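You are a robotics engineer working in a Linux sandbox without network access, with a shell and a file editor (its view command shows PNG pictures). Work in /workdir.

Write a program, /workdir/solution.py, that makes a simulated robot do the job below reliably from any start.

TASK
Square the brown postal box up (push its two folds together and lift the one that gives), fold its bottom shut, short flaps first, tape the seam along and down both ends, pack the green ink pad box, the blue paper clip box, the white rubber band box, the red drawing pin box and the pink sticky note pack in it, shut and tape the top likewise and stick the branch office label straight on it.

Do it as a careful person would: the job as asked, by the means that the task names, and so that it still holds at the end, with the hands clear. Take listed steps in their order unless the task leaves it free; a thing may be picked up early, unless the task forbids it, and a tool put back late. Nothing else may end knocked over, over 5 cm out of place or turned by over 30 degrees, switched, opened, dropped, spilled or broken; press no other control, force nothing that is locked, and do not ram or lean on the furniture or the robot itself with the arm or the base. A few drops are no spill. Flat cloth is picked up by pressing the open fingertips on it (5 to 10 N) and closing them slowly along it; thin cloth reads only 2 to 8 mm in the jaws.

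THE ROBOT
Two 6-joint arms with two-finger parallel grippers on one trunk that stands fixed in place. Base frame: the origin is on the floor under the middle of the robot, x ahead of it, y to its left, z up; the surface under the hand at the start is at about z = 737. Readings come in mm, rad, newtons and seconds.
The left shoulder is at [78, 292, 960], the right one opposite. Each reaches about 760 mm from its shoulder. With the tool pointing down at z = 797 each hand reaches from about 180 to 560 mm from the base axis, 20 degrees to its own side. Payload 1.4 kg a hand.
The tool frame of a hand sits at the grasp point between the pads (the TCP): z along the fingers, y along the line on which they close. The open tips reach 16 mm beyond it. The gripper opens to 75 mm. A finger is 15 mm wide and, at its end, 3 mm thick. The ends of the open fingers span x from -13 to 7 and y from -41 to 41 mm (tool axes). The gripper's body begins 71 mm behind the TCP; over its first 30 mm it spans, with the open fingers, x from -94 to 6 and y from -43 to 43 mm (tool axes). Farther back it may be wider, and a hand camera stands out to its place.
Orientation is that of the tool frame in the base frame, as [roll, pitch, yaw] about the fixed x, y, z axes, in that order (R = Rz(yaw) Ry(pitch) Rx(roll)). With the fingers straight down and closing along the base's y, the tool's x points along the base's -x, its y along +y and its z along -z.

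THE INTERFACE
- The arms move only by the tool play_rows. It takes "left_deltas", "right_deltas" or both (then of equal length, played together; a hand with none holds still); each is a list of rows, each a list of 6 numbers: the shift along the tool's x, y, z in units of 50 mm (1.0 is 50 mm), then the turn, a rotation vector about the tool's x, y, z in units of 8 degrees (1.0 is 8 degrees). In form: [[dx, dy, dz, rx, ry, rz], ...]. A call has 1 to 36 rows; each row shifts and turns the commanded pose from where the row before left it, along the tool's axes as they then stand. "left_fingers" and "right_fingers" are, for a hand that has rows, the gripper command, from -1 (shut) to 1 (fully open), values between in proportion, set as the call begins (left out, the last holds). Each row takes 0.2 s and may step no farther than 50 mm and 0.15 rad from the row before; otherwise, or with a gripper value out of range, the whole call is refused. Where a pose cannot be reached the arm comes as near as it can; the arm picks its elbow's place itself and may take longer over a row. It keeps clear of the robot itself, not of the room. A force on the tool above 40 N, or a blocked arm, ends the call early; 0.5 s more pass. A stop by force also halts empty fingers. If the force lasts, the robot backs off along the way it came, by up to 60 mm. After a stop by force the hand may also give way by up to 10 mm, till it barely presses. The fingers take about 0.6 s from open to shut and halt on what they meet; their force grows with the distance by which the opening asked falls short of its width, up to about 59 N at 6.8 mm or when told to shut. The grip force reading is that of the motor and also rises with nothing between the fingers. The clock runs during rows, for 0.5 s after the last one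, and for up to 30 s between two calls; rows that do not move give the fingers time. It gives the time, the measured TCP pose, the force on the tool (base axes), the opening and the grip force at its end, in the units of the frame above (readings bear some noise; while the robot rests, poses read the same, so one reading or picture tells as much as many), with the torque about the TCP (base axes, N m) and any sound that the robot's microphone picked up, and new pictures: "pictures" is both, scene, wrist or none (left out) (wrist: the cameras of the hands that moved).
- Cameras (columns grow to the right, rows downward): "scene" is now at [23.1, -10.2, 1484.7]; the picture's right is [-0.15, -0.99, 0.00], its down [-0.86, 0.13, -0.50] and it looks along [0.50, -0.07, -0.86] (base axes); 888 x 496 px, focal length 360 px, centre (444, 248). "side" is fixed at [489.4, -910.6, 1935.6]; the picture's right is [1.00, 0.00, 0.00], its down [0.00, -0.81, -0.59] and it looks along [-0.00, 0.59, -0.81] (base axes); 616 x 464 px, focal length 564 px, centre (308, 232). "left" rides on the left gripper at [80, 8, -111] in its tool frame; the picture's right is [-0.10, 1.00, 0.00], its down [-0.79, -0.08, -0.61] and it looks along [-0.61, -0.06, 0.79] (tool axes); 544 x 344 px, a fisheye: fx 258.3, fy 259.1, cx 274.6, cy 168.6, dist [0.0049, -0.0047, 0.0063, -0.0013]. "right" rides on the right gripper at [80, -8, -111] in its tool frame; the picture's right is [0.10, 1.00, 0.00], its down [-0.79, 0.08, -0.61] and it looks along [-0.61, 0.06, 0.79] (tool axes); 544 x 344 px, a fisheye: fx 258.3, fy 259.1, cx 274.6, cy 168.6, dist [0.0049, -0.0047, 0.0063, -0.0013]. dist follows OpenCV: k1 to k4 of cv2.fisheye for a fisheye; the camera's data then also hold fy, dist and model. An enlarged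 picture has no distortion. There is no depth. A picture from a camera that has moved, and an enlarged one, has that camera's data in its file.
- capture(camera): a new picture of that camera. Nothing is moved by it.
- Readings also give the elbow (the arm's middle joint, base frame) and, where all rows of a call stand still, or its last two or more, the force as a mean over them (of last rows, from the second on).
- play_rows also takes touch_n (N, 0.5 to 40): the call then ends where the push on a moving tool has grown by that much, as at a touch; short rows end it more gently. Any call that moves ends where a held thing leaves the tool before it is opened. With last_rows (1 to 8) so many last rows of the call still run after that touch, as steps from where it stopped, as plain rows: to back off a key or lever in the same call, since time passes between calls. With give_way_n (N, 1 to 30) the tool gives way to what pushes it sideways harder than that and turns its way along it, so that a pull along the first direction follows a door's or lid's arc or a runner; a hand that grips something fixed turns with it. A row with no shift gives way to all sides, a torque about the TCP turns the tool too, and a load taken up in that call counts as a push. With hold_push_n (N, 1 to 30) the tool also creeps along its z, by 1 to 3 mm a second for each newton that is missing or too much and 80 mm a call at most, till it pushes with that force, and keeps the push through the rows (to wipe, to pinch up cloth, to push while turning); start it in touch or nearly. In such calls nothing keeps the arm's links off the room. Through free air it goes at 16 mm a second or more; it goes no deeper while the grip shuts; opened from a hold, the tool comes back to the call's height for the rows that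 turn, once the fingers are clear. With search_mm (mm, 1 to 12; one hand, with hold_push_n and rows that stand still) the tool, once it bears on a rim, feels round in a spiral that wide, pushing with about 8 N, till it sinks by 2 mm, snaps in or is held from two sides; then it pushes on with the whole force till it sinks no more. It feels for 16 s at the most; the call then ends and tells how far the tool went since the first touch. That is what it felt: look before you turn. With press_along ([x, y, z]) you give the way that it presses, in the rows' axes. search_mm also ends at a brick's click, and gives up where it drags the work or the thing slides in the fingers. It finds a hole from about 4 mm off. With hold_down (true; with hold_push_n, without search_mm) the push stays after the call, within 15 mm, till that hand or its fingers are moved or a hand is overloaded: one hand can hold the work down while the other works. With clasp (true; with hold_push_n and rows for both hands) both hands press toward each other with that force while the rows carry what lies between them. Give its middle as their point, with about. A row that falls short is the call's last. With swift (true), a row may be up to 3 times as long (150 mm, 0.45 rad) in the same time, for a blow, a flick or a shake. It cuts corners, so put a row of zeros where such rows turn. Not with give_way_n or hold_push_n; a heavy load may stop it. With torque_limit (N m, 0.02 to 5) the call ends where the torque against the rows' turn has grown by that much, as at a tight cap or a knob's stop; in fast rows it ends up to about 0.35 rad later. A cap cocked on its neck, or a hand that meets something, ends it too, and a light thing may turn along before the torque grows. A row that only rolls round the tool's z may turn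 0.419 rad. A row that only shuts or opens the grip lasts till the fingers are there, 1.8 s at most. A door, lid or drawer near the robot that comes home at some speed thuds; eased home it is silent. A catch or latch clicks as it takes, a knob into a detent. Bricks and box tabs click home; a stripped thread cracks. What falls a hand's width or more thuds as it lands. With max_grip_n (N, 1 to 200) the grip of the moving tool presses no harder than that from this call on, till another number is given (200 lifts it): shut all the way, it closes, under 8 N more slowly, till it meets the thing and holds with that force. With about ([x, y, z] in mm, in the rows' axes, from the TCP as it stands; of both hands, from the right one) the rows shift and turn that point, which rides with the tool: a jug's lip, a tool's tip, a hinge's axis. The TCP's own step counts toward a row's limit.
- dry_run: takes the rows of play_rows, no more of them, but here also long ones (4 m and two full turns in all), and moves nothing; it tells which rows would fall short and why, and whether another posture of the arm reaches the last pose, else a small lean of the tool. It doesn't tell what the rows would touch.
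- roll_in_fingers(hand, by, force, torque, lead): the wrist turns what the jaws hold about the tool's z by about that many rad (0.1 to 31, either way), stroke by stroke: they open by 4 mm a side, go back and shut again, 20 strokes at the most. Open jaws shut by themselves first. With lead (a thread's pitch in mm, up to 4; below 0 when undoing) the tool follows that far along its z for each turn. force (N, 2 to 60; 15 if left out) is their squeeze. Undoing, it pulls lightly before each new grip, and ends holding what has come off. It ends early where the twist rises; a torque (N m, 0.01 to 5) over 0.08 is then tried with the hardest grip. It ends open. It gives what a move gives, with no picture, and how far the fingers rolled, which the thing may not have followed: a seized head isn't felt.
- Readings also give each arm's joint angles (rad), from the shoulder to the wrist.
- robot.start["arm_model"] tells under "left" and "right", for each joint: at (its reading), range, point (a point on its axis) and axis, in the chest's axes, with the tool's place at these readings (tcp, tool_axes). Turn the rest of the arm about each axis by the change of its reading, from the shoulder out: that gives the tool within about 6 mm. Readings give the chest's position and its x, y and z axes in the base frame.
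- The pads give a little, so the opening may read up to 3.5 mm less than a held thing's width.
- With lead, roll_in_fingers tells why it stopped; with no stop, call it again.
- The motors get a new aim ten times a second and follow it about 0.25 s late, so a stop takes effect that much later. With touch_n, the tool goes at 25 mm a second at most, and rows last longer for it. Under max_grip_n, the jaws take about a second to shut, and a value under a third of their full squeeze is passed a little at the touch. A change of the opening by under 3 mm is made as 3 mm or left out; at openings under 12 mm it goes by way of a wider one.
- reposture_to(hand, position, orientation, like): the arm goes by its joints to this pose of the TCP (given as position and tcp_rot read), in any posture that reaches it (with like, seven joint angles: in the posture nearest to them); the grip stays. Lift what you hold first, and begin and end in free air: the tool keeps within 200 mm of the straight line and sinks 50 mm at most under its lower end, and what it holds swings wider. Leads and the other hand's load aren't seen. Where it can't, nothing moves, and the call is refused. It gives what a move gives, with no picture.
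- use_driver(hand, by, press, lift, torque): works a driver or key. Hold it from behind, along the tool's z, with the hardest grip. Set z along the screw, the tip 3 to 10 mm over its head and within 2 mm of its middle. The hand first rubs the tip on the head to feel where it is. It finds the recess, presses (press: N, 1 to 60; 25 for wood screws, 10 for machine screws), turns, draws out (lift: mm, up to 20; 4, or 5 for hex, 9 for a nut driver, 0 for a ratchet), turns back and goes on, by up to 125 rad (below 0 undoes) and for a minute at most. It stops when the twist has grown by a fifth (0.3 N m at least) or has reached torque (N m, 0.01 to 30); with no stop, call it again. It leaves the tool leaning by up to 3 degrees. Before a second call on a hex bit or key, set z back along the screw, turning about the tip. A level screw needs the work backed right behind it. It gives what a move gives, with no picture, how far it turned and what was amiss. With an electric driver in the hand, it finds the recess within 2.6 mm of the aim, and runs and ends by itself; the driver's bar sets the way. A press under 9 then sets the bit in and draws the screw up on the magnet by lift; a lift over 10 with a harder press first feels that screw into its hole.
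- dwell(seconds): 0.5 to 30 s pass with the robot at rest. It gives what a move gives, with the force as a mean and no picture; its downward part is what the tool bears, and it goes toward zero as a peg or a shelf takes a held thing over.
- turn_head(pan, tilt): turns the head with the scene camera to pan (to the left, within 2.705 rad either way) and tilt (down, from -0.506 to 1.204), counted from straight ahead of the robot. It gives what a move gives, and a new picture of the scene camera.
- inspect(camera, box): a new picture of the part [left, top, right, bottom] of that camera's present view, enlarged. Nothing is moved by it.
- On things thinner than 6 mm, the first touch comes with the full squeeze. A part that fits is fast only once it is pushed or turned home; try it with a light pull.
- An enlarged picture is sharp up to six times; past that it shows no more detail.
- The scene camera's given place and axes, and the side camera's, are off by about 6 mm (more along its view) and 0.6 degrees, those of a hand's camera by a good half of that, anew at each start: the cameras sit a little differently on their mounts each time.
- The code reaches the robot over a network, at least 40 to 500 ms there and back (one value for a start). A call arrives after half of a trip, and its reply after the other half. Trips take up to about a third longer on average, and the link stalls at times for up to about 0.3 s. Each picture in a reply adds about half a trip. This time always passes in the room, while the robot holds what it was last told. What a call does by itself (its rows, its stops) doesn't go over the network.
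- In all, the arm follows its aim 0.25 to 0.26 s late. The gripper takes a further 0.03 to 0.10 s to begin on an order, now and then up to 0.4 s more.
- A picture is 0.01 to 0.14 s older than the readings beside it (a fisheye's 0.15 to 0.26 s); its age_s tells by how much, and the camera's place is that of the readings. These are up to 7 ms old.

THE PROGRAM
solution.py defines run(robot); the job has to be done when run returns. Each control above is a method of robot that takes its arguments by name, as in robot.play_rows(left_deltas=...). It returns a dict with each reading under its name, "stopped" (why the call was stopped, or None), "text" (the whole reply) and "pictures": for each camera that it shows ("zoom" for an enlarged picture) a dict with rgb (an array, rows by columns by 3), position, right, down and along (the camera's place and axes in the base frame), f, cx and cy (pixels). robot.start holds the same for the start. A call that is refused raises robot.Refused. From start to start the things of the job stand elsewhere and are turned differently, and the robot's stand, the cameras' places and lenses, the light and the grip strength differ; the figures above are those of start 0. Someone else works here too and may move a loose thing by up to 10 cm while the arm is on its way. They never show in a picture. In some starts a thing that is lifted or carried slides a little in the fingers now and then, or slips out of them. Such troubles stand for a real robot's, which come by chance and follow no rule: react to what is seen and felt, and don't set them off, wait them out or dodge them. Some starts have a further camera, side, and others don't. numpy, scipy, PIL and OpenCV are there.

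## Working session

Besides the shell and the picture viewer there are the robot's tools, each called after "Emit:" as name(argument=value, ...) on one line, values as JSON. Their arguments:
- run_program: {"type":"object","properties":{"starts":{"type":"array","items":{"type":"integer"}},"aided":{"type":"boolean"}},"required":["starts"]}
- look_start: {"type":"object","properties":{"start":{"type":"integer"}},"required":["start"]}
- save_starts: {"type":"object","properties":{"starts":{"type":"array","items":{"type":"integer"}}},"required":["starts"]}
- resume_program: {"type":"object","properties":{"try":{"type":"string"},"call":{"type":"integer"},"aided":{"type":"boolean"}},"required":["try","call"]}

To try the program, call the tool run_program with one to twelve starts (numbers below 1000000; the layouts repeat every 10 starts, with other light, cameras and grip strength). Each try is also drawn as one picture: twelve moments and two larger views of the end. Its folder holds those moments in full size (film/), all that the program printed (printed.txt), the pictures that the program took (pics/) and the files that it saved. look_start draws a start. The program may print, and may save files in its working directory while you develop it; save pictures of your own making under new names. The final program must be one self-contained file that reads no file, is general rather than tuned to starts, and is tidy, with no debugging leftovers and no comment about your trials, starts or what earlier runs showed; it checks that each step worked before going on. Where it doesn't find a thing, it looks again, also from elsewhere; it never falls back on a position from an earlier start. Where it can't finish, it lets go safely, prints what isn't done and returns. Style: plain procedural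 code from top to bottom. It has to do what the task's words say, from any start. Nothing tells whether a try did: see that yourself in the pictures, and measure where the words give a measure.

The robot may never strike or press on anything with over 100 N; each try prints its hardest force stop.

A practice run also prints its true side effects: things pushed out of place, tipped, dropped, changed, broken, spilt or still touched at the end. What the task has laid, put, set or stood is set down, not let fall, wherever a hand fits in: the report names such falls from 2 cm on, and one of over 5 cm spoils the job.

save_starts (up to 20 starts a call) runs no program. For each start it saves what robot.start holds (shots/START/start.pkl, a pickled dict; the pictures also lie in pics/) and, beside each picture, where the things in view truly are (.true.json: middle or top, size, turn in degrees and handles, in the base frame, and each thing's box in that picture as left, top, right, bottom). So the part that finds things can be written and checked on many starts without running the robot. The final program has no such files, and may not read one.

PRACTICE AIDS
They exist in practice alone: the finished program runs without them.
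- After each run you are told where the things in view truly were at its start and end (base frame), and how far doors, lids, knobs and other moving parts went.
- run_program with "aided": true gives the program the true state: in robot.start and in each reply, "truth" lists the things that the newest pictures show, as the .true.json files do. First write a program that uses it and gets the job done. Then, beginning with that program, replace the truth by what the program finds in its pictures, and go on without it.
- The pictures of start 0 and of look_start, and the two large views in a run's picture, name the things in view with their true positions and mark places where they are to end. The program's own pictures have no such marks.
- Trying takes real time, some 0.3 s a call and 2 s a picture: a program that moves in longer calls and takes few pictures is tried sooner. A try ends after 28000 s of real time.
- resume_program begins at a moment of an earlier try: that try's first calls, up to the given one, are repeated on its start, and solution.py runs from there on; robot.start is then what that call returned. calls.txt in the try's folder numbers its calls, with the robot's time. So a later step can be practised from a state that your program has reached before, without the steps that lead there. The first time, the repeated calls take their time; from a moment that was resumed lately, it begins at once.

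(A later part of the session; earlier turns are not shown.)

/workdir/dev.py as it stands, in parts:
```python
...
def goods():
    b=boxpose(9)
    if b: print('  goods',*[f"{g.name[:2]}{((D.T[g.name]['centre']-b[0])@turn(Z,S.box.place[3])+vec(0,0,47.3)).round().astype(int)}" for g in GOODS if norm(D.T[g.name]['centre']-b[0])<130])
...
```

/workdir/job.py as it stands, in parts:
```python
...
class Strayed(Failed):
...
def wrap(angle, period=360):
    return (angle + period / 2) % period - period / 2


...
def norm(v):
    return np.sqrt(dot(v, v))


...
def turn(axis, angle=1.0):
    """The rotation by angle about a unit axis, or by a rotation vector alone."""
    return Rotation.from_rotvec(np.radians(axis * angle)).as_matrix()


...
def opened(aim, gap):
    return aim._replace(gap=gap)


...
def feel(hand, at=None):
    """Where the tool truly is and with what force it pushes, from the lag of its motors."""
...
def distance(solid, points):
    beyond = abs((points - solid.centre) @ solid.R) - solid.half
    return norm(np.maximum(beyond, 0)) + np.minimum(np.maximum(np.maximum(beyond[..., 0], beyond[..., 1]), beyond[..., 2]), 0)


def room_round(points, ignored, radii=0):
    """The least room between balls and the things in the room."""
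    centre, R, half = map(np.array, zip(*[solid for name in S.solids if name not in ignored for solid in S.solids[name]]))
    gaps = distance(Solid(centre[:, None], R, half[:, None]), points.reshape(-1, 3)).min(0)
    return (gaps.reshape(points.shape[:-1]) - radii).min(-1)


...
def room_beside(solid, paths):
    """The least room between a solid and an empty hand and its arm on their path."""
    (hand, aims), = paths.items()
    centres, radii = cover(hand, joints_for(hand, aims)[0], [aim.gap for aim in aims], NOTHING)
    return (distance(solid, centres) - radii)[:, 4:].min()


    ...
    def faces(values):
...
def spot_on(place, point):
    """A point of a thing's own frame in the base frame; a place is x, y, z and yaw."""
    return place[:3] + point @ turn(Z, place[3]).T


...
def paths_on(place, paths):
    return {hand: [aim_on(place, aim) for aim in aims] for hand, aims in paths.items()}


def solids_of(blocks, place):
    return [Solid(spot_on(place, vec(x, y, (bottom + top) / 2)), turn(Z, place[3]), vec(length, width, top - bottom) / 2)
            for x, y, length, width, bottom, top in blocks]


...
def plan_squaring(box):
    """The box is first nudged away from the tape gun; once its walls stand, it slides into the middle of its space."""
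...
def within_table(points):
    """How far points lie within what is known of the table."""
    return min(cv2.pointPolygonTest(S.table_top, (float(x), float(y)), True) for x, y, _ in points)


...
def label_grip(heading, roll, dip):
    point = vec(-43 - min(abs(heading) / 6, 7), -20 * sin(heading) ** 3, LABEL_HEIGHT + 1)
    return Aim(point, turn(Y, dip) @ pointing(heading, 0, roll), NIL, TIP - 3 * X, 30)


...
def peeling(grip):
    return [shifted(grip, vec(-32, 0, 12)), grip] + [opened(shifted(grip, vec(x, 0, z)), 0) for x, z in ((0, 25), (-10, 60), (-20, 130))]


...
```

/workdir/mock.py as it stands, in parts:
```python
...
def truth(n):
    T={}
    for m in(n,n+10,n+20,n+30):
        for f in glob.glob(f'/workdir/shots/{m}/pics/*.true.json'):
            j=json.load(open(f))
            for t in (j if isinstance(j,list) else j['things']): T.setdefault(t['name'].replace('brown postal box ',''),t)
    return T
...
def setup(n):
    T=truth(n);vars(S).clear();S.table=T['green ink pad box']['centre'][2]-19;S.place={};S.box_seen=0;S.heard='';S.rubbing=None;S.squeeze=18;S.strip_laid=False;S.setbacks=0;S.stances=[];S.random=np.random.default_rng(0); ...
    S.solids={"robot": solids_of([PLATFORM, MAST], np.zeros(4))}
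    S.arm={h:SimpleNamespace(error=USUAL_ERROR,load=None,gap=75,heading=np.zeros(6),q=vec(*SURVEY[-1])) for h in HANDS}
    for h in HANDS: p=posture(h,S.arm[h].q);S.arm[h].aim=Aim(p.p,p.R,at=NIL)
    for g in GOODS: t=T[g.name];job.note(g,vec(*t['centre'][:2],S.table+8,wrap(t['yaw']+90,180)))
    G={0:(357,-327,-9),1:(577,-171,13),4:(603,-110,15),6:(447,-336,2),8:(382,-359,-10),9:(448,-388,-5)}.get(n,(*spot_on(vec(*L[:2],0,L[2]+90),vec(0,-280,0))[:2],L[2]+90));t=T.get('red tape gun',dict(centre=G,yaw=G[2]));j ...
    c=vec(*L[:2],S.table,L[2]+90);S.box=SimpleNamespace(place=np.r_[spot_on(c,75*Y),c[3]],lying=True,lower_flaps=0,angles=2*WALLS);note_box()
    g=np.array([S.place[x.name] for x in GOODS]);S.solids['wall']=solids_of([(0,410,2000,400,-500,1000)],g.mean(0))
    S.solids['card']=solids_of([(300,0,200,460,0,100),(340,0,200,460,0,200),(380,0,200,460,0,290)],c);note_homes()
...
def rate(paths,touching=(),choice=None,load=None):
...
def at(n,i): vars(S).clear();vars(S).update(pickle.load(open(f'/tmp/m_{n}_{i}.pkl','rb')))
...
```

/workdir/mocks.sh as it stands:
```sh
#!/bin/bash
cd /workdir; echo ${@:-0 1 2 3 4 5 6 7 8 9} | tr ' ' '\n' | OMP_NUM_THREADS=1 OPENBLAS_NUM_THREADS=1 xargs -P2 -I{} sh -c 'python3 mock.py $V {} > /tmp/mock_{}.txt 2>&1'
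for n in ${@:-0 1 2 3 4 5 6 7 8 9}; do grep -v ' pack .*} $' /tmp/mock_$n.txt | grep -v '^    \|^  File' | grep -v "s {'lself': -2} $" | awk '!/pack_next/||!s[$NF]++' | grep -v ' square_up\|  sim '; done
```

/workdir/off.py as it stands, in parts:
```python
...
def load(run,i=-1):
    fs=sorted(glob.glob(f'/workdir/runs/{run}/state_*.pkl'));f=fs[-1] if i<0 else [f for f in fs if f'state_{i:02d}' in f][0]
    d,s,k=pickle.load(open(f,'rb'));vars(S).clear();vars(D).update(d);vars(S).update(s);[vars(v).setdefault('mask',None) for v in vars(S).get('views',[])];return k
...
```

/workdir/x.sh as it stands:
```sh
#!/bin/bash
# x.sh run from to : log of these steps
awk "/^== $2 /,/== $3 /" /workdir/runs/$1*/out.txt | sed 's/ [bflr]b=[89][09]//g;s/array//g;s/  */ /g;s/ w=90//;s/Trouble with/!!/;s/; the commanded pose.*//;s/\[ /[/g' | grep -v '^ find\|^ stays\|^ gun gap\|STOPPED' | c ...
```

```bash
cd /workdir && ./x.sh 130_start178 0 2 130 | grep -v "^ box.*moved \[-\?[0-3] -\?[0-3] -\?[0-9]\]"; echo; for d in runs/12[2368]* runs/130*; do echo "$(basename $d) $(grep -o 'rise .*' $d/out.txt | tr -d '\n' | sed 's/rise//g;s/  */ /g') z $(grep -o 'held \[.*\] yaw' $d/out.txt | head -1 | sed 's/.* \(-\?[0-9.]*\) *\] yaw/\1/') roller $(grep 'held \[' $d/out.txt | grep -o 'roller.*lean' | awk '{printf "%s ",$4}') climb $(grep -A1 'held \[' $d/out.txt | grep -o '^ *leg \[[^]]*\]' | sed 's/leg//;s/  */ /g;s/\.//g' | tr -d '\n')"; done | cut -c1-170
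```

```text
== 0 survey call 0 t 0.0
 box [484 -20 -21 2 0 0 0 0] moved [41 -9 -21] q 0.24 14 true [1.1 1.1 1.6] yaw-0.1 w=2
== 1 square_up call 14 t 48.3
 rise [4.5 0.5]
 offset span 367.0 [-0.6 -1.7 0.8] [-0.1 -0.9 -0.1] [-0.6 -3.9 -1.9]
 height 85.9 span 86.3 [9.4 50.6 22.1] [-0.8 -2. 1.7]
 box [506 10 -19 2 0 0 0 0] moved [23 30 3] q 0.27 37 true [2.1 1.3 -1.7] yaw-0.0 w=2
 ease 2
 ease 2
 rise [7.8 -2.7]
!! squaring the box up: the table is not where it was seen.
45 in square_up feel_table
46 trouble [2. 1.3 -1.8] yaw-0.0 w=2 | 
 ease 2
 ease 2
 rise [4.4 -2.7]
 offset span 312.3 [0.8 -1. -0.1] [7.1 20.2 8.1] [-25.4 -30. 2.4]
 ease 2
 ease 2
 rise [4.7 -5.8]
 offset span 308.1 [0.9 0.4 0.6] [11.6 23.6 9.7] [-21.4 -31. 3.1]
 ease 2
 box [504 6 -18 2 0 0 0 0] moved [-2 -4 0] q 0.25 88 true [2.9 1.7 -8.3] yaw+0.3 w=2
 rise [-2.5 -8.7]
 offset span 366.0 [1.4 -0.9 0.4] [0.2 1.6 -0.3] [-5.5 -0.7 -6. ]
 height 113.0 span 151.0 [19.2 15. 23.3] [3.4 11.5 -7. ]
105 35 [2.2 0.4 -7.9] yaw+4.0 w=48 | l[-11 0 -10]F[-4 -12 1] r[19 15 23]F[3 12 -7] 
108 98 [2.2 -66.8 -6. ] yaw+4.1 w=98 | l[-10 10 -15]F[0 -4 1] r[6 4 4]F[-1 0 -10] 
110 alone [2.2 9.7 -8.5] yaw+4.0 w=97 | r[6 4 4]F[-1 0 -10] 
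112 over [2.1 -10.9 -8.4] yaw+3.8 w=135 | r[-23 -33 -35]F[1 4 -15] 
 box [488 -47 -17 83 0 0 0 0] moved [8 18 1] q 0.24 115 true [1.3 0.9 -4.6] yaw+0.0 w=83
== 2 stand_up call 114 t 247.2

122_start146  [-0.1 0.1] z 1.2 roller 18 12  climb  [-2 -0 -7] [-2 -1 -8]
122_start149  [0.6 1.5] z 2.6 roller 15 15  climb  [-4 -1 -6] [-2 1 -6]
122_start150  [ 0.1 -0.6] z 0.4 roller 14 19  climb  [-5 -3 -8] [ -3 -2 -10]
122_start151  [ 0.1 -0.5] z 1.4 roller 14 15  climb  [ -3 1 -13] [-1 -0 -7]
122_start153  [2.4 0.7] z 0.8 roller 4 9  climb  [ -5 1 -20] [ -7 2 -18]
122_start154  [-0.1 -1.2] z 3.3 roller 11 16  climb  [ -3 -3 -16] [ -0 -1 -13]
122_start155  [-0.9 0.3] z 1.4 roller 13 18  climb  [ -3 -1 -14] [-1 0 -6]
122_start157  [-0.4 -0.5] [0.2 0.1] z  roller 12 14  climb  [-3 -3 -6] [ -4 -2 -11]
123_start152  [-1.1 -1.6] z  roller  climb 
123_start158  [-0.5 0.5] z 1.7 roller 19 15  climb  [ 1 -3 -4] [-1 -3 -4]
123_start160  [ 0.3 -0.3] z 0.5 roller 11 12  climb  [-4 -4 -8] [-1 -0 -4]
123_start161  [1.1 1. ] [-0.3 0.1] z 1.1 roller 18 14  climb  [ -0 -1 -11] [ 0 -1 -6]
123_start164  [ 0.4 -0.5] [ 0.3 -0.8] [ 0.4 -0.4] z  roller 10 18  climb  [ -6 -1 -22] [-1 -1 -9]
123_start165  [-0.8 -0.5] z  roller  climb 
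123_start167  [0.5 0.1] z 1.5 roller 14 29  climb  [-2 -3 -5] [-3 -2 -7]
123_start168  [4.2 1.2] [-2.3 -1.8] [-0.5 0.3] z -0.1 roller 11 8  climb  [ -6 -4 -10] [ -6 -1 -12]
126_start156  [0.3 0.1] z  roller  climb 
126_start159  [1.1 1.1] z 3.5 roller 10 15  climb  [-2 -3 -8] [ 1 -0 -3]
126_start162  [-0.3 -0.8] z -0.4 roller 15 11  climb  [ -3 -1 -15] [ -2 2 -12]
126_start163  [3.2 0.9] z 1.9 roller 14 14 20  climb  [ -3 -3 -13] [ -2 -3 -11] [ -1 -2 -10]
126_start166  [0.6 0.2] [-0.3 -0.3] [ 0.1 -0.2] z  roller  climb 
126_start169  [0.8 2.2] [-1.2 -2. ] [1.4] z 1.9 roller 18 12 20 15  climb  [-0 -3 -6] [-1 -4 -5] [-0 1 -7]
126_start171  [1.1 0.6] z 1.8 roller 8 12  climb  [ -0 -2 -15] [-1 0 -8]
126_start172  z  roller  climb 
128_start156  [ 0.8 -0.2] [ 0.4 -0.5] z 2.1 roller 16 10 11  climb  [-0 3 -7] [ 0 2 -4]
128_start159  [0.8 1.2] [-0. -0.3] [-0.3] z 3.9 roller 18 16  climb  [-1 -3 -8] [-1 -1 -5]
128_start166  [0.6 0.2] z 2.5 roller 12 9 14  climb  [-0 0 -6] [-2 -0 -5] [-2 0 -5]
128_start170  [0.3 0.6] [-0.1 -2.1] z 0.9 roller 18 14 16  climb  [ -2 -5 -10] [ 1 -2 2] [-1 -3 -1]
128_start172  [ 0.7 -1. ] z -0.7 roller 4 17  climb  [ -2 -4 -11] [-1 -3 -6]
128_start173  [2.4 2. ] z 1.4 roller 8  climb  [ -2 -2 -12]
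128_start174  [-0.8 -0.9] [-0. -0.6] z 2.2 roller 14 5 25  climb  [ -2 -0 -12] [ -2 -1 -15] [-1 -1 -9]
128_start175  [-0.8 -0.3] z 2.3 roller 16 26  climb  [ -3 -3 -11] [-1 -2 -8]
130_start176  [0.2 0.2] z 1.9 roller 16 14  climb  [-1 -1 -8] [-3 -1 -4]
130_start177  [0.3 0.6] [0.3 0.1] [-0.1 0.1] [ 0.1 -0.7] [ 0.2 -0.2] [0.2 0.2] [0.1] z 1.1 roller 7 14  climb  [ 2 -0 -5] [ -3 -3 -11]
130_start178  [4.5 0.5] [ 7.8 -2.7] [ 4.4 -2.7] [ 4.7 -5.8] [-2.5 -8.7] z  roller 20 20 24 19 18  climb  [ 5 30 10] [ 5 49 10] [ 3 58 11] [ 6 19 13] [-2 -7 -5]
130_start179  [-0. -0.5] z 4.3 roller 13 11  climb  [-3 -3 -6] [-1 -1 -9]
130_start180  [-0.3 -0.2] z 1.3 roller 19 15  climb  [-2 -4 -7] [-1 -3 -2]
130_start181  [0.5 0.4] z 0.4 roller 13 13  climb  [ -2 0 -12] [-2 1 -6]
130_start183  [1.5 0.4] z 1.3 roller 21 22  climb  [ -4 -2 -11] [-2 -1 -7]
130_start184  [0.9 0.2] z 1.5 roller 13 15  climb  [ -5 -1 -15] [ -0 2 -11]
```

```bash
cd /workdir && cat > t.py <<'EOF'
from off import *
for d in sorted(glob.glob('runs/11[5-9]_*')+glob.glob('runs/12[0-8]_*')+glob.glob('runs/130_*')):
    fs=sorted(glob.glob(d+'/state_*.pkl'))
    if len(fs)<20: continue
    a=pickle.load(open(fs[0],'rb'));T=a[0]['T'];b0=T['goods board'];out=[];last=vec(*b0['centre']);near=[]
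    g=np.array([T[x.name]['centre'] for x in GOODS]);R=turn(Z,wrap(b0['yaw']+90,180))
    for f in fs[1:]:
        dd,s,i=pickle.load(open(f,'rb'));c=vec(*dd['T']['goods board']['centre'])
        if norm(c-last)>3: out.append((i-1,int(norm(c-b0['centre']))));last=c
        bx=s['box'];P=spot_on(bx.place,np.array([(x,y,0) for x in np.linspace(-78,78,5) for y in np.linspace(-113,113,7)]))
        near.append((int(distance(Solid(vec(*b0['centre']),R,vec(b0['size'][1]/2,b0['size'][0]/2,99) if b0['size'][0]<b0['size'][1] else vec(b0['size'][0]/2,b0['size'][1]/2,99)),P).min()),i-1))
    if out or min(near)[0]<5: print(d[5:],b0['size'],((b0['centre']-g.mean(0))@R)[:2],out,min(near))
EOF
python3 t.py; grep -n "board\|BOARD" src/*.py | cut -c1-170
```

```text
122_start146 [180.0, 270.0, 8.0] [-14.3  -9.2] [] (4, 5)
122_start150 [180.0, 270.0, 8.0] [14.3  9.2] [(21, 14)] (-14, 20)
123_start167 [180.0, 270.0, 8.0] [14.4  8.6] [(7, 9)] (-15, 5)
126_start169 [180.0, 270.0, 8.0] [14.8  9.5] [(20, 6)] (-6, 20)
128_start159 [180.0, 270.0, 8.0] [14.8  9.5] [] (2, 20)
128_start170 [180.0, 270.0, 8.0] [14.3  9.2] [] (-4, 5)
130_start179 [180.0, 270.0, 8.0] [14.8  9.5] [(21, 35)] (-38, 20)
src/55_things.py:41:BOARD_HEIGHT = 8
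src/55_things.py:213:        if place is not None and norm(place - last) > 20:  # it may have left the board, so its height is taken anew
src/55_things.py:215:            place = find(thing, views, np.r_[place[:2], S.table + BOARD_HEIGHT / 2 * (thing in GOODS)], 30, rise=6)
src/55_things.py:277:    ground = np.r_[WORK_AREA[:2], np.percentile(low, 7) - BOARD_HEIGHT]
src/55_things.py:280:        near, reach = (np.mean(known, 0), 220) if known and thing in GOODS else (ground + BOARD_HEIGHT * Z * (thing in GOODS), 680)
src/55_things.py:285:    S.table = np.median([S.place[good.name][2] - BOARD_HEIGHT for good in GOODS] + 2 * [S.place[GUN.name][2], S.place[LABEL.name][2]])
src/55_things.py:288:    board = np.r_[goods[:, :2].mean(0), S.table, np.median(goods[:, 3])]
src/55_things.py:289:    S.solids["wall"] = solids_of([(0, 410, 2000, 400, -500, 1000)], board)  # the room may end not far beyond the goods
src/55_things.py:290:    S.box = SimpleNamespace(place=vec(*(0.6 * board + 0.4 * S.place[GUN.name])[:3], 0), lying=True, lower_flaps=0, angles=2 * WALLS)
```

```bash
cd /workdir && cat > t.py <<'EOF'
from mock import *
for n in range(10):
    setup(n);T=truth(n);b=T['goods board'];B=Solid(vec(*b['centre']),turn(Z,b['yaw']),vec(90,135,4))
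    P=plan_squaring(S.box);fold=spot_on(S.box.place,np.array([(x,113.5,4) for x in (-120,-20,120)]))
    L=P.paths['left'];print(n,distance(B,fold),'nudge %.0f'%((L[1].p-S.box.place[:3])@turn(Z,S.box.place[3])-110)[1],'finger %.0f'%room_beside(B,{'left':L[1:3]}),'gun %.0f'%room_round(spot_on(S.box.place, vec(20, -260, 20)[None]), ("box",)),P.ease)
EOF
python3 t.py
```

```text
0 [56.9 56.9 56.9] nudge 15 finger 18 gun 27 4r:tap@1
1 [96.5 60.6 22.1] nudge 0 finger 28 gun 66 -10rq3-@7
2 [42.4 44.1 46.5] nudge 15 finger 9 gun 33 5.477881819069647Traceback (most recent call last):
  File "/workdir/t.py", line 3, in <module>
    setup(n);T=truth(n);b=T['goods board'];B=Solid(vec(*b['centre']),turn(Z,b['yaw']),vec(90,135,4))
                          ~^^^^^^^^^^^^^^^
KeyError: 'goods board'
```

```bash
cd /workdir && ./ed <<'EOF'
sub('55','''    goods = np.array([S.place[good.name] for good in GOODS])
    board = np.r_[goods[:, :2].mean(0), S.table, np.median(goods[:, 3])]
    S.solids["wall"] = solids_of([(0, 410, 2000, 400, -500, 1000)], board)  # the room may end not far beyond the goods
''','''    board = note_board()
''')
sub('55','''def note_homes():''','''def note_board():
    """Note the board, in whose middle the goods stand, and the room's wall, which may be not far beyond it. Returns the board's place."""
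    yaw = np.median([S.place[good.name][3] for good in GOODS])
    corners = np.vstack([spot_on(S.place[good.name], good.faces[0]) for good in GOODS]) @ turn(Z, yaw)
    board = np.r_[(turn(Z, yaw) @ (corners.min(0) + corners.max(0)) / 2)[:2], S.table, yaw]
    S.solids["board"] = solids_of([(0, 0, 270, 180, 0, BOARD_HEIGHT)], board)
    S.solids["wall"] = solids_of([(0, 400, 2000, 400, -500, 1000)], board)
    return board


def note_homes():''')
sub('75','["box", "table"]','["box", "board", "table"]')
sub('70','''        room = min(room_round(body, (thing.name,)), within_table([there.p]) + 30)
        return Plan(min(rate({hand: way}, (thing.name, "table")).ease''','''        room = min(room_round(body, (thing.name, "board")), within_table([there.p]) + 30)
        return Plan(min(rate({hand: way}, (thing.name, "board", "table")).ease''')
EOF
python3 - <<'EOF'
s=open('mock.py').read()
s=s.replace("g=np.array([S.place[x.name] for x in GOODS]);S.solids['wall']=solids_of([(0,410,2000,400,-500,1000)],g.mean(0))","note_board()")
open('mock.py','w').write(s)
EOF
sed -i "s/b=T\['goods board'\];B=Solid.*/B=S.solids['board'][0];print(B.centre,T.get('goods board',{}).get('centre'),end='')/" t.py; python3 t.py
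```

```text
[465.7 272.7 740. ] [465.0, 272.0, 740.0]0 [57.7 57.7 57.7] nudge 15 finger 18 gun 27 4r:tap@1
[436.4 431.6 748. ] [436.0, 430.0, 748.0]1 [98.1 62.2 22.4] nudge 0 finger 30 gun 66 -10rq3-@7
[382.8 454.6 752. ] [382.0, 454.0, 752.0]2 [42.8 44.5 47. ] nudge 15 finger 9 gun 33 5.477881819069647
[494.  391.9 754. ] None3 [24.8 42.2 67.4] nudge 9 finger 12 gun 41 4.385698597132361
[457.4 480.  734. ] [457.0, 480.0, 734.0]4 [40.2 47.2 59.8] nudge 15 finger 11 gun 33 2.566512839459245
[359.  400.1 736. ] [358.0, 399.0, 736.0]5 [81.  72.3 60.1] nudge 15 finger 29 gun 33 11r:tap@1
[505.4 278.6 746. ] [506.0, 280.0, 746.0]6 [71.2 51.3 36.7] nudge 7 finger 18 gun 43 10.376321491889248
[473.7 272.7 734. ] [473.0, 271.0, 735.0]7 [42.7 53.2 71.8] nudge 15 finger 16 gun 28 5.122712153463088
[500.6 228.1 738. ] [500.0, 228.0, 738.0]8 [21.8 40.8 74.7] nudge 15 finger 7 gun 32 4.538915125605247
[533.2 223.7 743. ] [533.0, 223.0, 743.0]9 [80.6 70.2 55.5] nudge 15 finger 27 gun 26 4r:tap@1
```

```bash
cd /workdir && ./ed <<'EOF'
sub('55','(0, 0, 270, 180, 0, BOARD_HEIGHT)','(0, 0, 270, 180, -50, BOARD_HEIGHT)')
sub('60','''    rise = {hand: feel(hand).p[2] - aim.p[2] for hand, aim in floors.items()}
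''','''    rise = {hand: feel(hand).p[2] - floors[hand].p[2] if hand in floors else 0 for hand in HANDS}
''')
sub('60','''    if abs(rise["left"]) > 7:
''','''    if abs(min(rise.values())) > 7:
''')
sub('60','''    return {hand: np.clip(rise.get(hand, rise["left"]), rise["left"] - 2.5, rise["left"] + 1.5) for hand in HANDS}
''','''    return {hand: min(rise[hand], min(rise.values()) + 2) for hand in HANDS}  # any higher, a fingertip has met something else
''')
EOF
./mocks.sh | grep -v "16 crease.*box\|label.*branch"
```

```text
L 0 [417. -60. 736.  -9.]
  20 turn_for_taping [  6 -87  45] 23s  2rq4-@6
  21 tape_seam [  6 -87  45] 3s  2rq4-@6
L 1 [568. 119. 744.  25.]
  9 overturn [ 30 -41 -11] 5s  4lq6-@11
  20 turn_for_taping [-67 -69  39] 9s  4rq6+@1
L 2 [469. 143. 748.  14.]
  21 tape_seam [ -9 -70  55] 2s {'arms': -3} 
L 3 [478.  71. 750. -12.]
  20 turn_for_taping [-54  65  93] 15s  4lq6+@8
L 4 [556. 168. 730.  10.]
  2 stand_up [ -94 -106   -2] 14s  1lq4-@0
  3 crease_short_flap [ -94 -106   -2] 5s  4rreach@0
  4 crease_short_flap [ -94 -106   -2] 0s  4rreach@0
  5 fold_near_flap [ -94 -106   -2] 1s  4rreach@0
  7 turn_for_taping [ -44 -120   54] 15s  2tape 3lreach@0
  9 overturn [-21 -66   9] 12s  3rq5-@0
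  20 turn_for_taping [-35 -96  53] 14s  4rq6+@1
L 5 [402.  53. 732.   7.]
  2 stand_up [-42 -42 -13] 27s  4r:rob@0
  20 turn_for_taping [ 48 -77  41] 15s  2r:rob@6
  21 tape_seam [ 48 -77  41] 1s  2r:rob@6
L 6 [457. -46. 742.   3.]
L 7 [441. -59. 730. -15.]
  20 turn_for_taping [ -24 -104   49] 23s  1rq4-@6 4lq6+@8
  21 tape_seam [ -24 -104   49] 3s  1rq4-@6
L 8 [458. -89. 734. -21.]
  20 turn_for_taping [-30 -22  60] 30s  3r:car@1 4lq6+@8
  21 tape_seam [-30 -22  60] 1s  3r:car@1
L 9 [ 481. -118.  739.   -4.]
```

```bash
cd /workdir && cat stress.py; ./x.sh 130_start183 23 end 150; sed -n 1,75p src/64_fold.py
```

```text
"""stress.py seed count steps... : displace the box before a step and see whether the planners cope"""
from mock import *
rng=np.random.default_rng(int(sys.argv[1]));steps=[int(a) for a in sys.argv[3:]];t0=time.time();done={}
for k in range(int(sys.argv[2])):
    n,i=rng.integers(10),rng.choice(steps);at(n,i);S.strip_laid=False;S.setbacks=0;S.stances=[];p0=S.box.place;M.rows=M.calls=0;M.r={};M.touch=[];M.nobox=True;M.was={h:75 for h in HANDS}
    for h in HANDS: S.arm[h].aim=resting(h);S.arm[h].q=joints_for(h,[resting(h)])[0][0]
    for _ in range(200):
        d=np.r_[level(rng.uniform(0,360))*rng.uniform(30,100),rng.uniform(-1,1)*rng.choice((15,60))*(i>1)];note_box(place=p0+d)
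        if plan_standing(S.box).ease>-5: break
    p=S.box.place;err=''
    for a in range(2):
        try:
            with contextlib.redirect_stdout(io.StringIO()): STEPS[i][1](*STEPS[i][2:])
            err='';break
        except Failed as e: err=str(e)[:20]+' @'+','.join(f.name for f in traceback.extract_tb(e.__traceback__)[2:-1])
    done[int(i)]=done.get(i,0)+1
    if err: print('L',n,'step',i,p.round(),'d',d[[0,1,3]].round(),'now',S.box.place[[0,1,3]].round(),err,flush=True)
    if time.time()-t0>480: break
print(done)
== 23 lay_label call 448 t 1166.6
 box [478 71 69 90 90 90 90 90] moved [0 0 0] q 0.30 453 true [-1.8 1.9 1.5] yaw+0.4 w=89 bt=90 ft=90 lt=90 rt=90
 style ((42, 90), np.float64(33.999999999999986), np.float64(23.999999999999957), np.float64(-90.0))
!! laying the label on: stopped in row 4 (right hand): the held thing left the tool
461 in lay_label take_label fingers play
462 trouble [-1.7 2. 1.4] yaw+0.4 w=89 bt=90 ft=90 lt=90 | roller -200 -216 -142 lean 79 tilt 0 gap 0.0
 label white 0.00 seat [-7.6 4.8 6.4 5.5 -10.8 -4.6] q 0.06
468 label [-1.8 2. 1.5] yaw+0.4 w=89 bt=90 ft=90 lt=90 rt=90 | 
!! laying the label on: the label is not in the fingers.
468 in lay_label
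469 trouble [-1.8 2. 1.5] yaw+0.4 w=89 bt=90 ft=90 lt=90 rt=90 | 
 box [478 71 69 90 90 90 90 90] moved [0 0 0] q 0.32 475 true [-2. 2. 1.5] yaw+0.3 w=89 bt=90 ft=90 lt=90 rt=90
 style ((21, -90), np.float64(51.999999999999986), np.float64(23.999999999999975), np.float64(-90.0))
 label white 0.98 seat [0.1 1.3 6.6 0.6 1.3 0.4] q 0.52
489 label [-2. 2. 1.4] yaw+0.3 w=89 bt=90 ft=90 lt=90 rt=90 | 
490 TEXT ['right hand out of reach, approached as far as the arm can: row 1 (row 1: the arm would meet the other arm; short by 16.0 mm and 0.017 rad)'
!! laying the label on: an arm did not follow its aim.
490 in lay_label move play
491 trouble [-2. 2. 1.4] yaw+0.3 w=89 bt=90 ft=90 lt=90 rt=90 | 
492 TEXT ['left hand out of reach, approached as far as the arm can: row 1 (row 1: the arm would meet the other arm; short by 6.0 mm and 0.035 rad)']
494 TEXT ['left hand out of reach, approached as far as the arm can: row 1 (row 1: the arm would meet the other arm; short by 6.0 mm and 0.017 rad)']
 label white 0.99 seat [1.7 1.3 7.5 0.9 1.9 0.5] q 0.51
500 label [-2. 2. 1.5] yaw+0.3 w=89 bt=90 ft=90 lt=90 rt=90 | 
== 24 press_label call 506 t 1306.3
 box [478 72 69 90 90 90 90 90] moved [0 1 0] q 0.27 508 true [-2.7 1.9 1.5] yaw+0.5 w=89 bt=90 ft=90 lt=90 rt=90
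509 labelled [-2.7 1.9 1.5] yaw+0.5 w=89 bt=90 ft=90 lt=90 rt=90 | 
 astray 17.0
 box [479 72 69 90 90 90 90 90] moved [1 1 0] q 0.27 518 true [-2.5 2.2 1.4] yaw+0.7 w=89 bt=90 ft=90 lt=89 rt=89
519 labelled [-2.5 2.2 1.5] yaw+0.7 w=89 bt=90 ft=90 lt=89 rt=89 | 
== end call 517 t 1369.7
# ---------------------------------------------------------------- folding the flaps
# Aims are in the box's frame, from the middle of its walls. A flap's angle is 0 when it stands and 90 when it is shut.

NEAR_HINGE = vec(-76.7, 0, 45.5)
OTHER = {"left": "right", "right": "left"}


def forking(hand, lean, short, gap=75, roll=15, depth=30):
    """Jaws astride the far flap and rolled with it; the inner fingertip bears on the short flap, depth from the far wall."""
    inward = SIDE[hand] * Y
    outside = sin(short) * Z - cos(short) * inward
    point = vec(76.7 - depth, 0, 41.5) - 111.7 * inward + np.interp(short, (20, 97, 100), (60, 41, 38)) * (cos(short) * Z + sin(short) * inward)
    tool = axes(cos(lean) * (sin(roll) * X - cos(roll) * Z) + sin(lean) * inward, -inward)
    return Aim(point + 5 * outside, tool, -outside * np.interp(short, (-5, 15, 97, 100), (0, 5, 7.5, 9)), vec(0, SIDE[hand] * (gap / 2 + 2), 16), gap)


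def pinching(hand, lean, roll, radius, along, gap, press=0):
    """Jaws round the far flap from its end."""
    inward, down = SIDE[hand] * Y, sin(roll) * X - cos(roll) * Z
    return Aim(vec(76.7, 0, 45.5) - along * inward - radius * down, axes(cos(lean) * down + sin(lean) * inward, down), -press * Z, TIP, gap)


def closing(hand, angle, heading, dip, along=48):
    """Shut fingertips on the near flap, along from its middle toward the other hand, from which the gripper's body turns away.

    They stand nearly square on the flap, so that they grip it and steady the box.
    """
    inward, outward, share = cos(angle) * X - sin(angle) * Z, sin(angle) * X + cos(angle) * Z, max(angle - 20, 0) / 70
    tool = pointing(SIDE[hand] * heading, dip + 44 * share, SIDE[hand] * (heading + 30) * share)
    return Aim(NEAR_HINGE + along * SIDE[hand] * Y + 60 * outward - 6 * inward, tool, 7 * inward, TIP, 0)


def leaving(aim):
    """The way off a flap that springs back."""
    return [shifted(aim, NIL), shifted(aim, -75 * aim.R[:, 2])]


def plan_on(box, hand, paths, touching=("box",)):
    """The easiest of one hand's paths, given from the middle of the box's walls."""
    return easiest(rate(paths_on(box.place + vec(0, 0, middle(box), 0), {hand: aims}), touching) for aims in paths)


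def plan_creasing(box, pusher="right"):
    def path(hand, lean):
        if hand == pusher:
            aims = [forking(hand, lean, short, 38, 0, 137) for short in (-35, -5, 15, 35, 55, 75, 97)]
            back = [shifted(aim, 12 * Z) for aim in aims[4::-2]]
            return aims[:2] + [pushing(aim, aim.force + 2.5 * SIDE[hand] * Y) for aim in aims[2:]] + back
        grip = shifted(pinching(hand, lean - 4, 0, 48, 40, 44), -153 * X)
        return [shifted(grip, 55 * Z), grip] + [opened(grip, 0)] * 8
    squared = moved(box, np.r_[spot_on(box.place, 75 * (X - level(90 - box.angles[0]) * (1, -1, 0))), box.place[3]])
    return both(lambda hand: plan_on(squared, hand, (path(hand, lean) for lean in (64, 58, 53))))


def plan_short_flaps(box):
    """Rolled any farther or leaning less, the grippers' bodies would be in the near flap's way."""
    def path(hand, lean, roll):
        aims = [shifted(forking(hand, lean, short), 8 * Z) for short in (-26, 15)] + [forking(hand, lean, short) for short in (55, 75, 90)]
        return aims + [forking(hand, lean, *stage) for stage in ((92, 50, 15, 28), (97, 25, 22, 18), (100, 17, roll, 13))]
    return both(lambda hand: plan_on(box, hand, (path(hand, *style) for style in ((69, 36), (64, 33), (58, 31), (53, 30)))))


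def keeper(box):
    """The hand at the end whose short flap touches the near wall, as one does unless the box is quite square."""
    return "right" if box.angles[0] > 90.5 else "left"


def plan_near_flap(box, holding=None):
    """The way of the hand that pushes the near flap, clear of the other arm's cover; the choice gives its aim for any angle of the flap."""
    hand = OTHER[keeper(box)]

    def plan(heading, dip):
        def aim_at(angle):
            return aim_on(box.place + vec(0, 0, middle(box), 0), closing(hand, angle, heading, dip))
        way = rate({hand: [shifted(aim_at(-30), NIL), *map(aim_at, (0, 30, 50, 70, 90))]}, ("box",), aim_at)
```

```bash
cd /workdir && for d in runs/11[3-9]_* runs/12[0-8]_* runs/130_*; do [ -f $d/out.txt ] && awk -v n=$(basename $d | sed 's/_start/:/') '/style \(\(/{if(s)print s,r,n; s=$0;gsub(/np.float64|style|[(),]/,"",s);split(s,a," ");s=sprintf("%d %d %.0f %.0f %d",a[1],a[2],a[3],a[4],a[5]);r="ok"} /Trouble with laying/&&!/INJ|moved|not found/{if(r=="ok"){r=$0;sub(/.*label on: /,"",r);sub(/.*hand\): /,"",r);r="FAIL:"substr(r,1,18);gsub(/ /,"_",r)}} END{if(s)print s,r,n}' $d/out.txt; done | sort -n | awk '{k=$1" "$2" "$3" "$4" "$5" "$6;c[k]=c[k]" "$7} END{for(k in c)print k,c[k]}' | sort -n | sed 's/ 1[0-9][0-9]:/ /g'
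```

```text
-70 90 44 34 89 ok  171
-70 90 52 34 89 ok  131
-70 90 52 34 90 ok  158 161 168 178
-63 90 24 34 90 ok  181
-63 90 24 52 90 ok  151
-56 90 34 34 90 ok  132
-56 90 52 34 89 ok  146
-56 90 52 34 90 ok  135 162
-56 90 52 44 90 ok  139 155
-56 90 52 52 89 ok  175
-56 90 52 52 90 ok  169 169 172 175
-49 90 34 34 90 ok  149
-49 90 52 24 90 ok  137 157
-49 90 52 34 90 FAIL:the_held_thing_lef  130
-49 90 52 34 90 ok  130 160
-49 90 52 44 90 ok  156
-49 90 52 52 90 ok  166
-42 90 34 24 90 ok  179
-42 90 34 52 89 ok  176
-42 90 34 52 90 ok  159
-35 90 24 24 90 ok  159
-35 90 34 24 90 ok  126 136
-35 90 52 44 90 ok  170
-35 90 52 52 90 ok  180
-28 90 52 24 90 ok  150
-7 90 44 24 90 ok  177
-7 90 52 24 90 ok  167
21 -90 24 24 -90 ok  124 154 164 174 184
21 -90 52 24 -90 FAIL:an_arm_did_not_fol  183
35 -90 52 24 -90 FAIL:an_arm_did_not_fol  133
35 -90 52 24 -90 FAIL:the_label_is_not_i  133
42 90 34 24 -90 FAIL:the_held_thing_lef  153 183
42 90 34 24 -90 ok  153 163
```

```bash
cd /workdir && sed -n 456,470p runs/130_start183/calls.txt | tr '\n' ';'; ls runs/130_start183/film | tr '\n' ' '; cat > t.py <<'EOF'
from mock import *
at(3,23);S.stances=[]
L=S.place[LABEL.name];F=solids_of([FEEDER],L)[0]
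for roll in (90,-90):
  for h in range(-77,78,7):
    o=[]
    for dip in (24,34,44,52):
        g=label_grip(h,roll,dip);P=rate(paths_on(L,{'right':peeling(g)}),(LABEL.name,'box'))
        o.append((P.ease,round(room_beside(F,paths_on(L,{'right':[g]}))),round(room_beside(F,paths_on(L,{'right':[opened(g,0)]})))))
    if max(float(x[0]) for x in o)>-6: print(h,roll,o)
EOF
python3 t.py | cut -c1-170
```

```text
456 1188.2 s play_rows;457 1191.1 s play_rows;458 1192.2 s play_rows;459 1193.3 s play_rows;460 1195.9 s play_rows;461 1196.7 s reposture_to;462 1196.9 s inspect;463 1198.2 s play_rows;464 1202.9 s play_rows;465 1209.4 s play_rows;466 1209.5 s inspect;467 1213.7 s play_rows;468 1214.9 s inspect;469 1215.3 s inspect;470 1216.6 s play_rows;00_0s.png 01_50s.png 02_112s.png 03_157s.png 04_233s.png 05_331s.png 06_459s.png 07_630s.png 08_867s.png 09_1018s.png 10_1191s.png 11_1373s.png -35 90 [(-8rq3+@0, 13, 10), (-1rq3+@0, 11, 10), (0rq6+@0, 8, 10), (1rq6+@0, 6, 10)]
-28 90 [(-14rq3+@0, 13, 10), (-7rq3+@0, 11, 10), (1rq3+@0, 9, 9), (9rq3+@0, 7, 9)]
-21 90 [(-47rq4-@0, 14, 10), (-10rq3+@0, 11, 9), (0rq3+@0, 9, 9), (7rq3+@0, 7, 9)]
-14 90 [(-64rq4-@0, 14, 10), (-12rq3+@0, 12, 9), (-1rq3+@0, 10, 9), (6rq3+@0, 8, 8)]
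-7 90 [(-53rq4-@0, 14, 9), (-11rq3+@0, 12, 9), (-1rq3+@0, 10, 8), (6rq3+@0, 9, 8)]
0 90 [(-29rq4-@0, 14, 9), (-8rq3+@0, 12, 8), (0rq3+@0, 11, 8), (8rq3+@0, 9, 7)]
7 90 [(-10rq3+@0, 14, 9), (-5rq3+@0, 12, 9), (2rq3+@0, 10, 8), (10rq3+@0, 9, 8)]
14 90 [(-5rq3+@0, 14, 10), (0rq3+@0, 12, 9), (6rq3+@0, 10, 9), (13rq3+@0, 8, 8)]
21 90 [(-4r:rob@0, 14, 10), (4rq3+@0, 11, 9), (11rq3+@0, 9, 9), (17rq3+@0, 7, 9)]
28 90 [(-1r:rob@0, 13, 10), (11rq3+@0, 11, 10), (17rq3+@0, 9, 9), (23rq3+@0, 7, 9)]
35 90 [(12rq5-@0, 13, 10), (19rq5-@0, 11, 10), (24rq3+@0, 8, 10), (29rq3+@0, 6, 10)]
42 90 [(8rq5-@0, 13, 11), (15rq5-@0, 11, 11), (21rq5-@4, 8, 10), (26rq5-@2, 6, 10)]
49 90 [(6rq5-@2, 12, 9), (12rq5-@2, 10, 8), (18rq5-@2, 7, 8), (22rq5-@2, 5, 7)]
56 90 [(5rq5-@2, 10, 6), (10rq5-@2, 7, 5), (15rq5-@2, 4, 5), (13rq4+@4, 2, 4)]
63 90 [(-2rq4+@4, 7, 2), (1rq4+@4, 4, 2), (2rq4+@4, 1, 2), (2rq4+@4, -1, 2)]
-49 -90 [(-10r:tap@1, 12, 9), (-6r:tap@1, 10, 8), (-1r:tap@1, 7, 8), (1r:tap@1, 5, 7)]
-42 -90 [(-4r:tap@1, 13, 11), (2r:tap@1, 11, 11), (8r:tap@1, 8, 10), (13r:tap@1, 6, 10)]
-35 -90 [(1r:tap@1, 13, 10), (10r:tap@1, 11, 10), (18r:tap@1, 8, 10), (24r:tap@1, 6, 10)]
-28 -90 [(4rq3+@0, 13, 10), (9rq3+@0, 11, 10), (15rq3+@0, 9, 9), (21rq3+@0, 7, 9)]
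-21 -90 [(-2rq3+@0, 14, 10), (2rq3+@0, 11, 9), (9rq3+@0, 9, 9), (16rq3+@0, 7, 9)]
-14 -90 [(-7rq3+@0, 14, 10), (-2rq3+@0, 12, 9), (5rq3+@0, 10, 9), (12rq3+@0, 8, 8)]
-7 -90 [(-16rq4-@0, 14, 9), (-6rq3+@0, 12, 9), (1rq3+@0, 10, 8), (9rq3+@0, 9, 8)]
0 -90 [(-37rq4-@0, 14, 9), (-9rq3+@0, 12, 8), (0rq3+@0, 11, 8), (7rq3+@0, 9, 7)]
7 -90 [(-57rq4-@0, 14, 9), (-11rq3+@0, 12, 9), (-1rq3+@0, 10, 8), (6rq3+@0, 9, 8)]
14 -90 [(-60rq4-@0, 14, 10), (-11rq3+@0, 12, 9), (-1rq3+@0, 10, 9), (6rq3+@0, 8, 8)]
21 -90 [(-34rq4-@0, 14, 10), (-9rq3+@0, 11, 9), (0rq3+@0, 9, 9), (7rq3+@0, 7, 9)]
28 -90 [(-12rq3+@0, 13, 10), (-5rq3+@0, 11, 10), (3rq3+@0, 9, 9), (8rq6-@0, 7, 9)]
35 -90 [(-5rq3+@0, 13, 10), (-6rq6-@0, 11, 10), (-4rq6-@0, 8, 10), (-2rq6-@0, 6, 10)]
```

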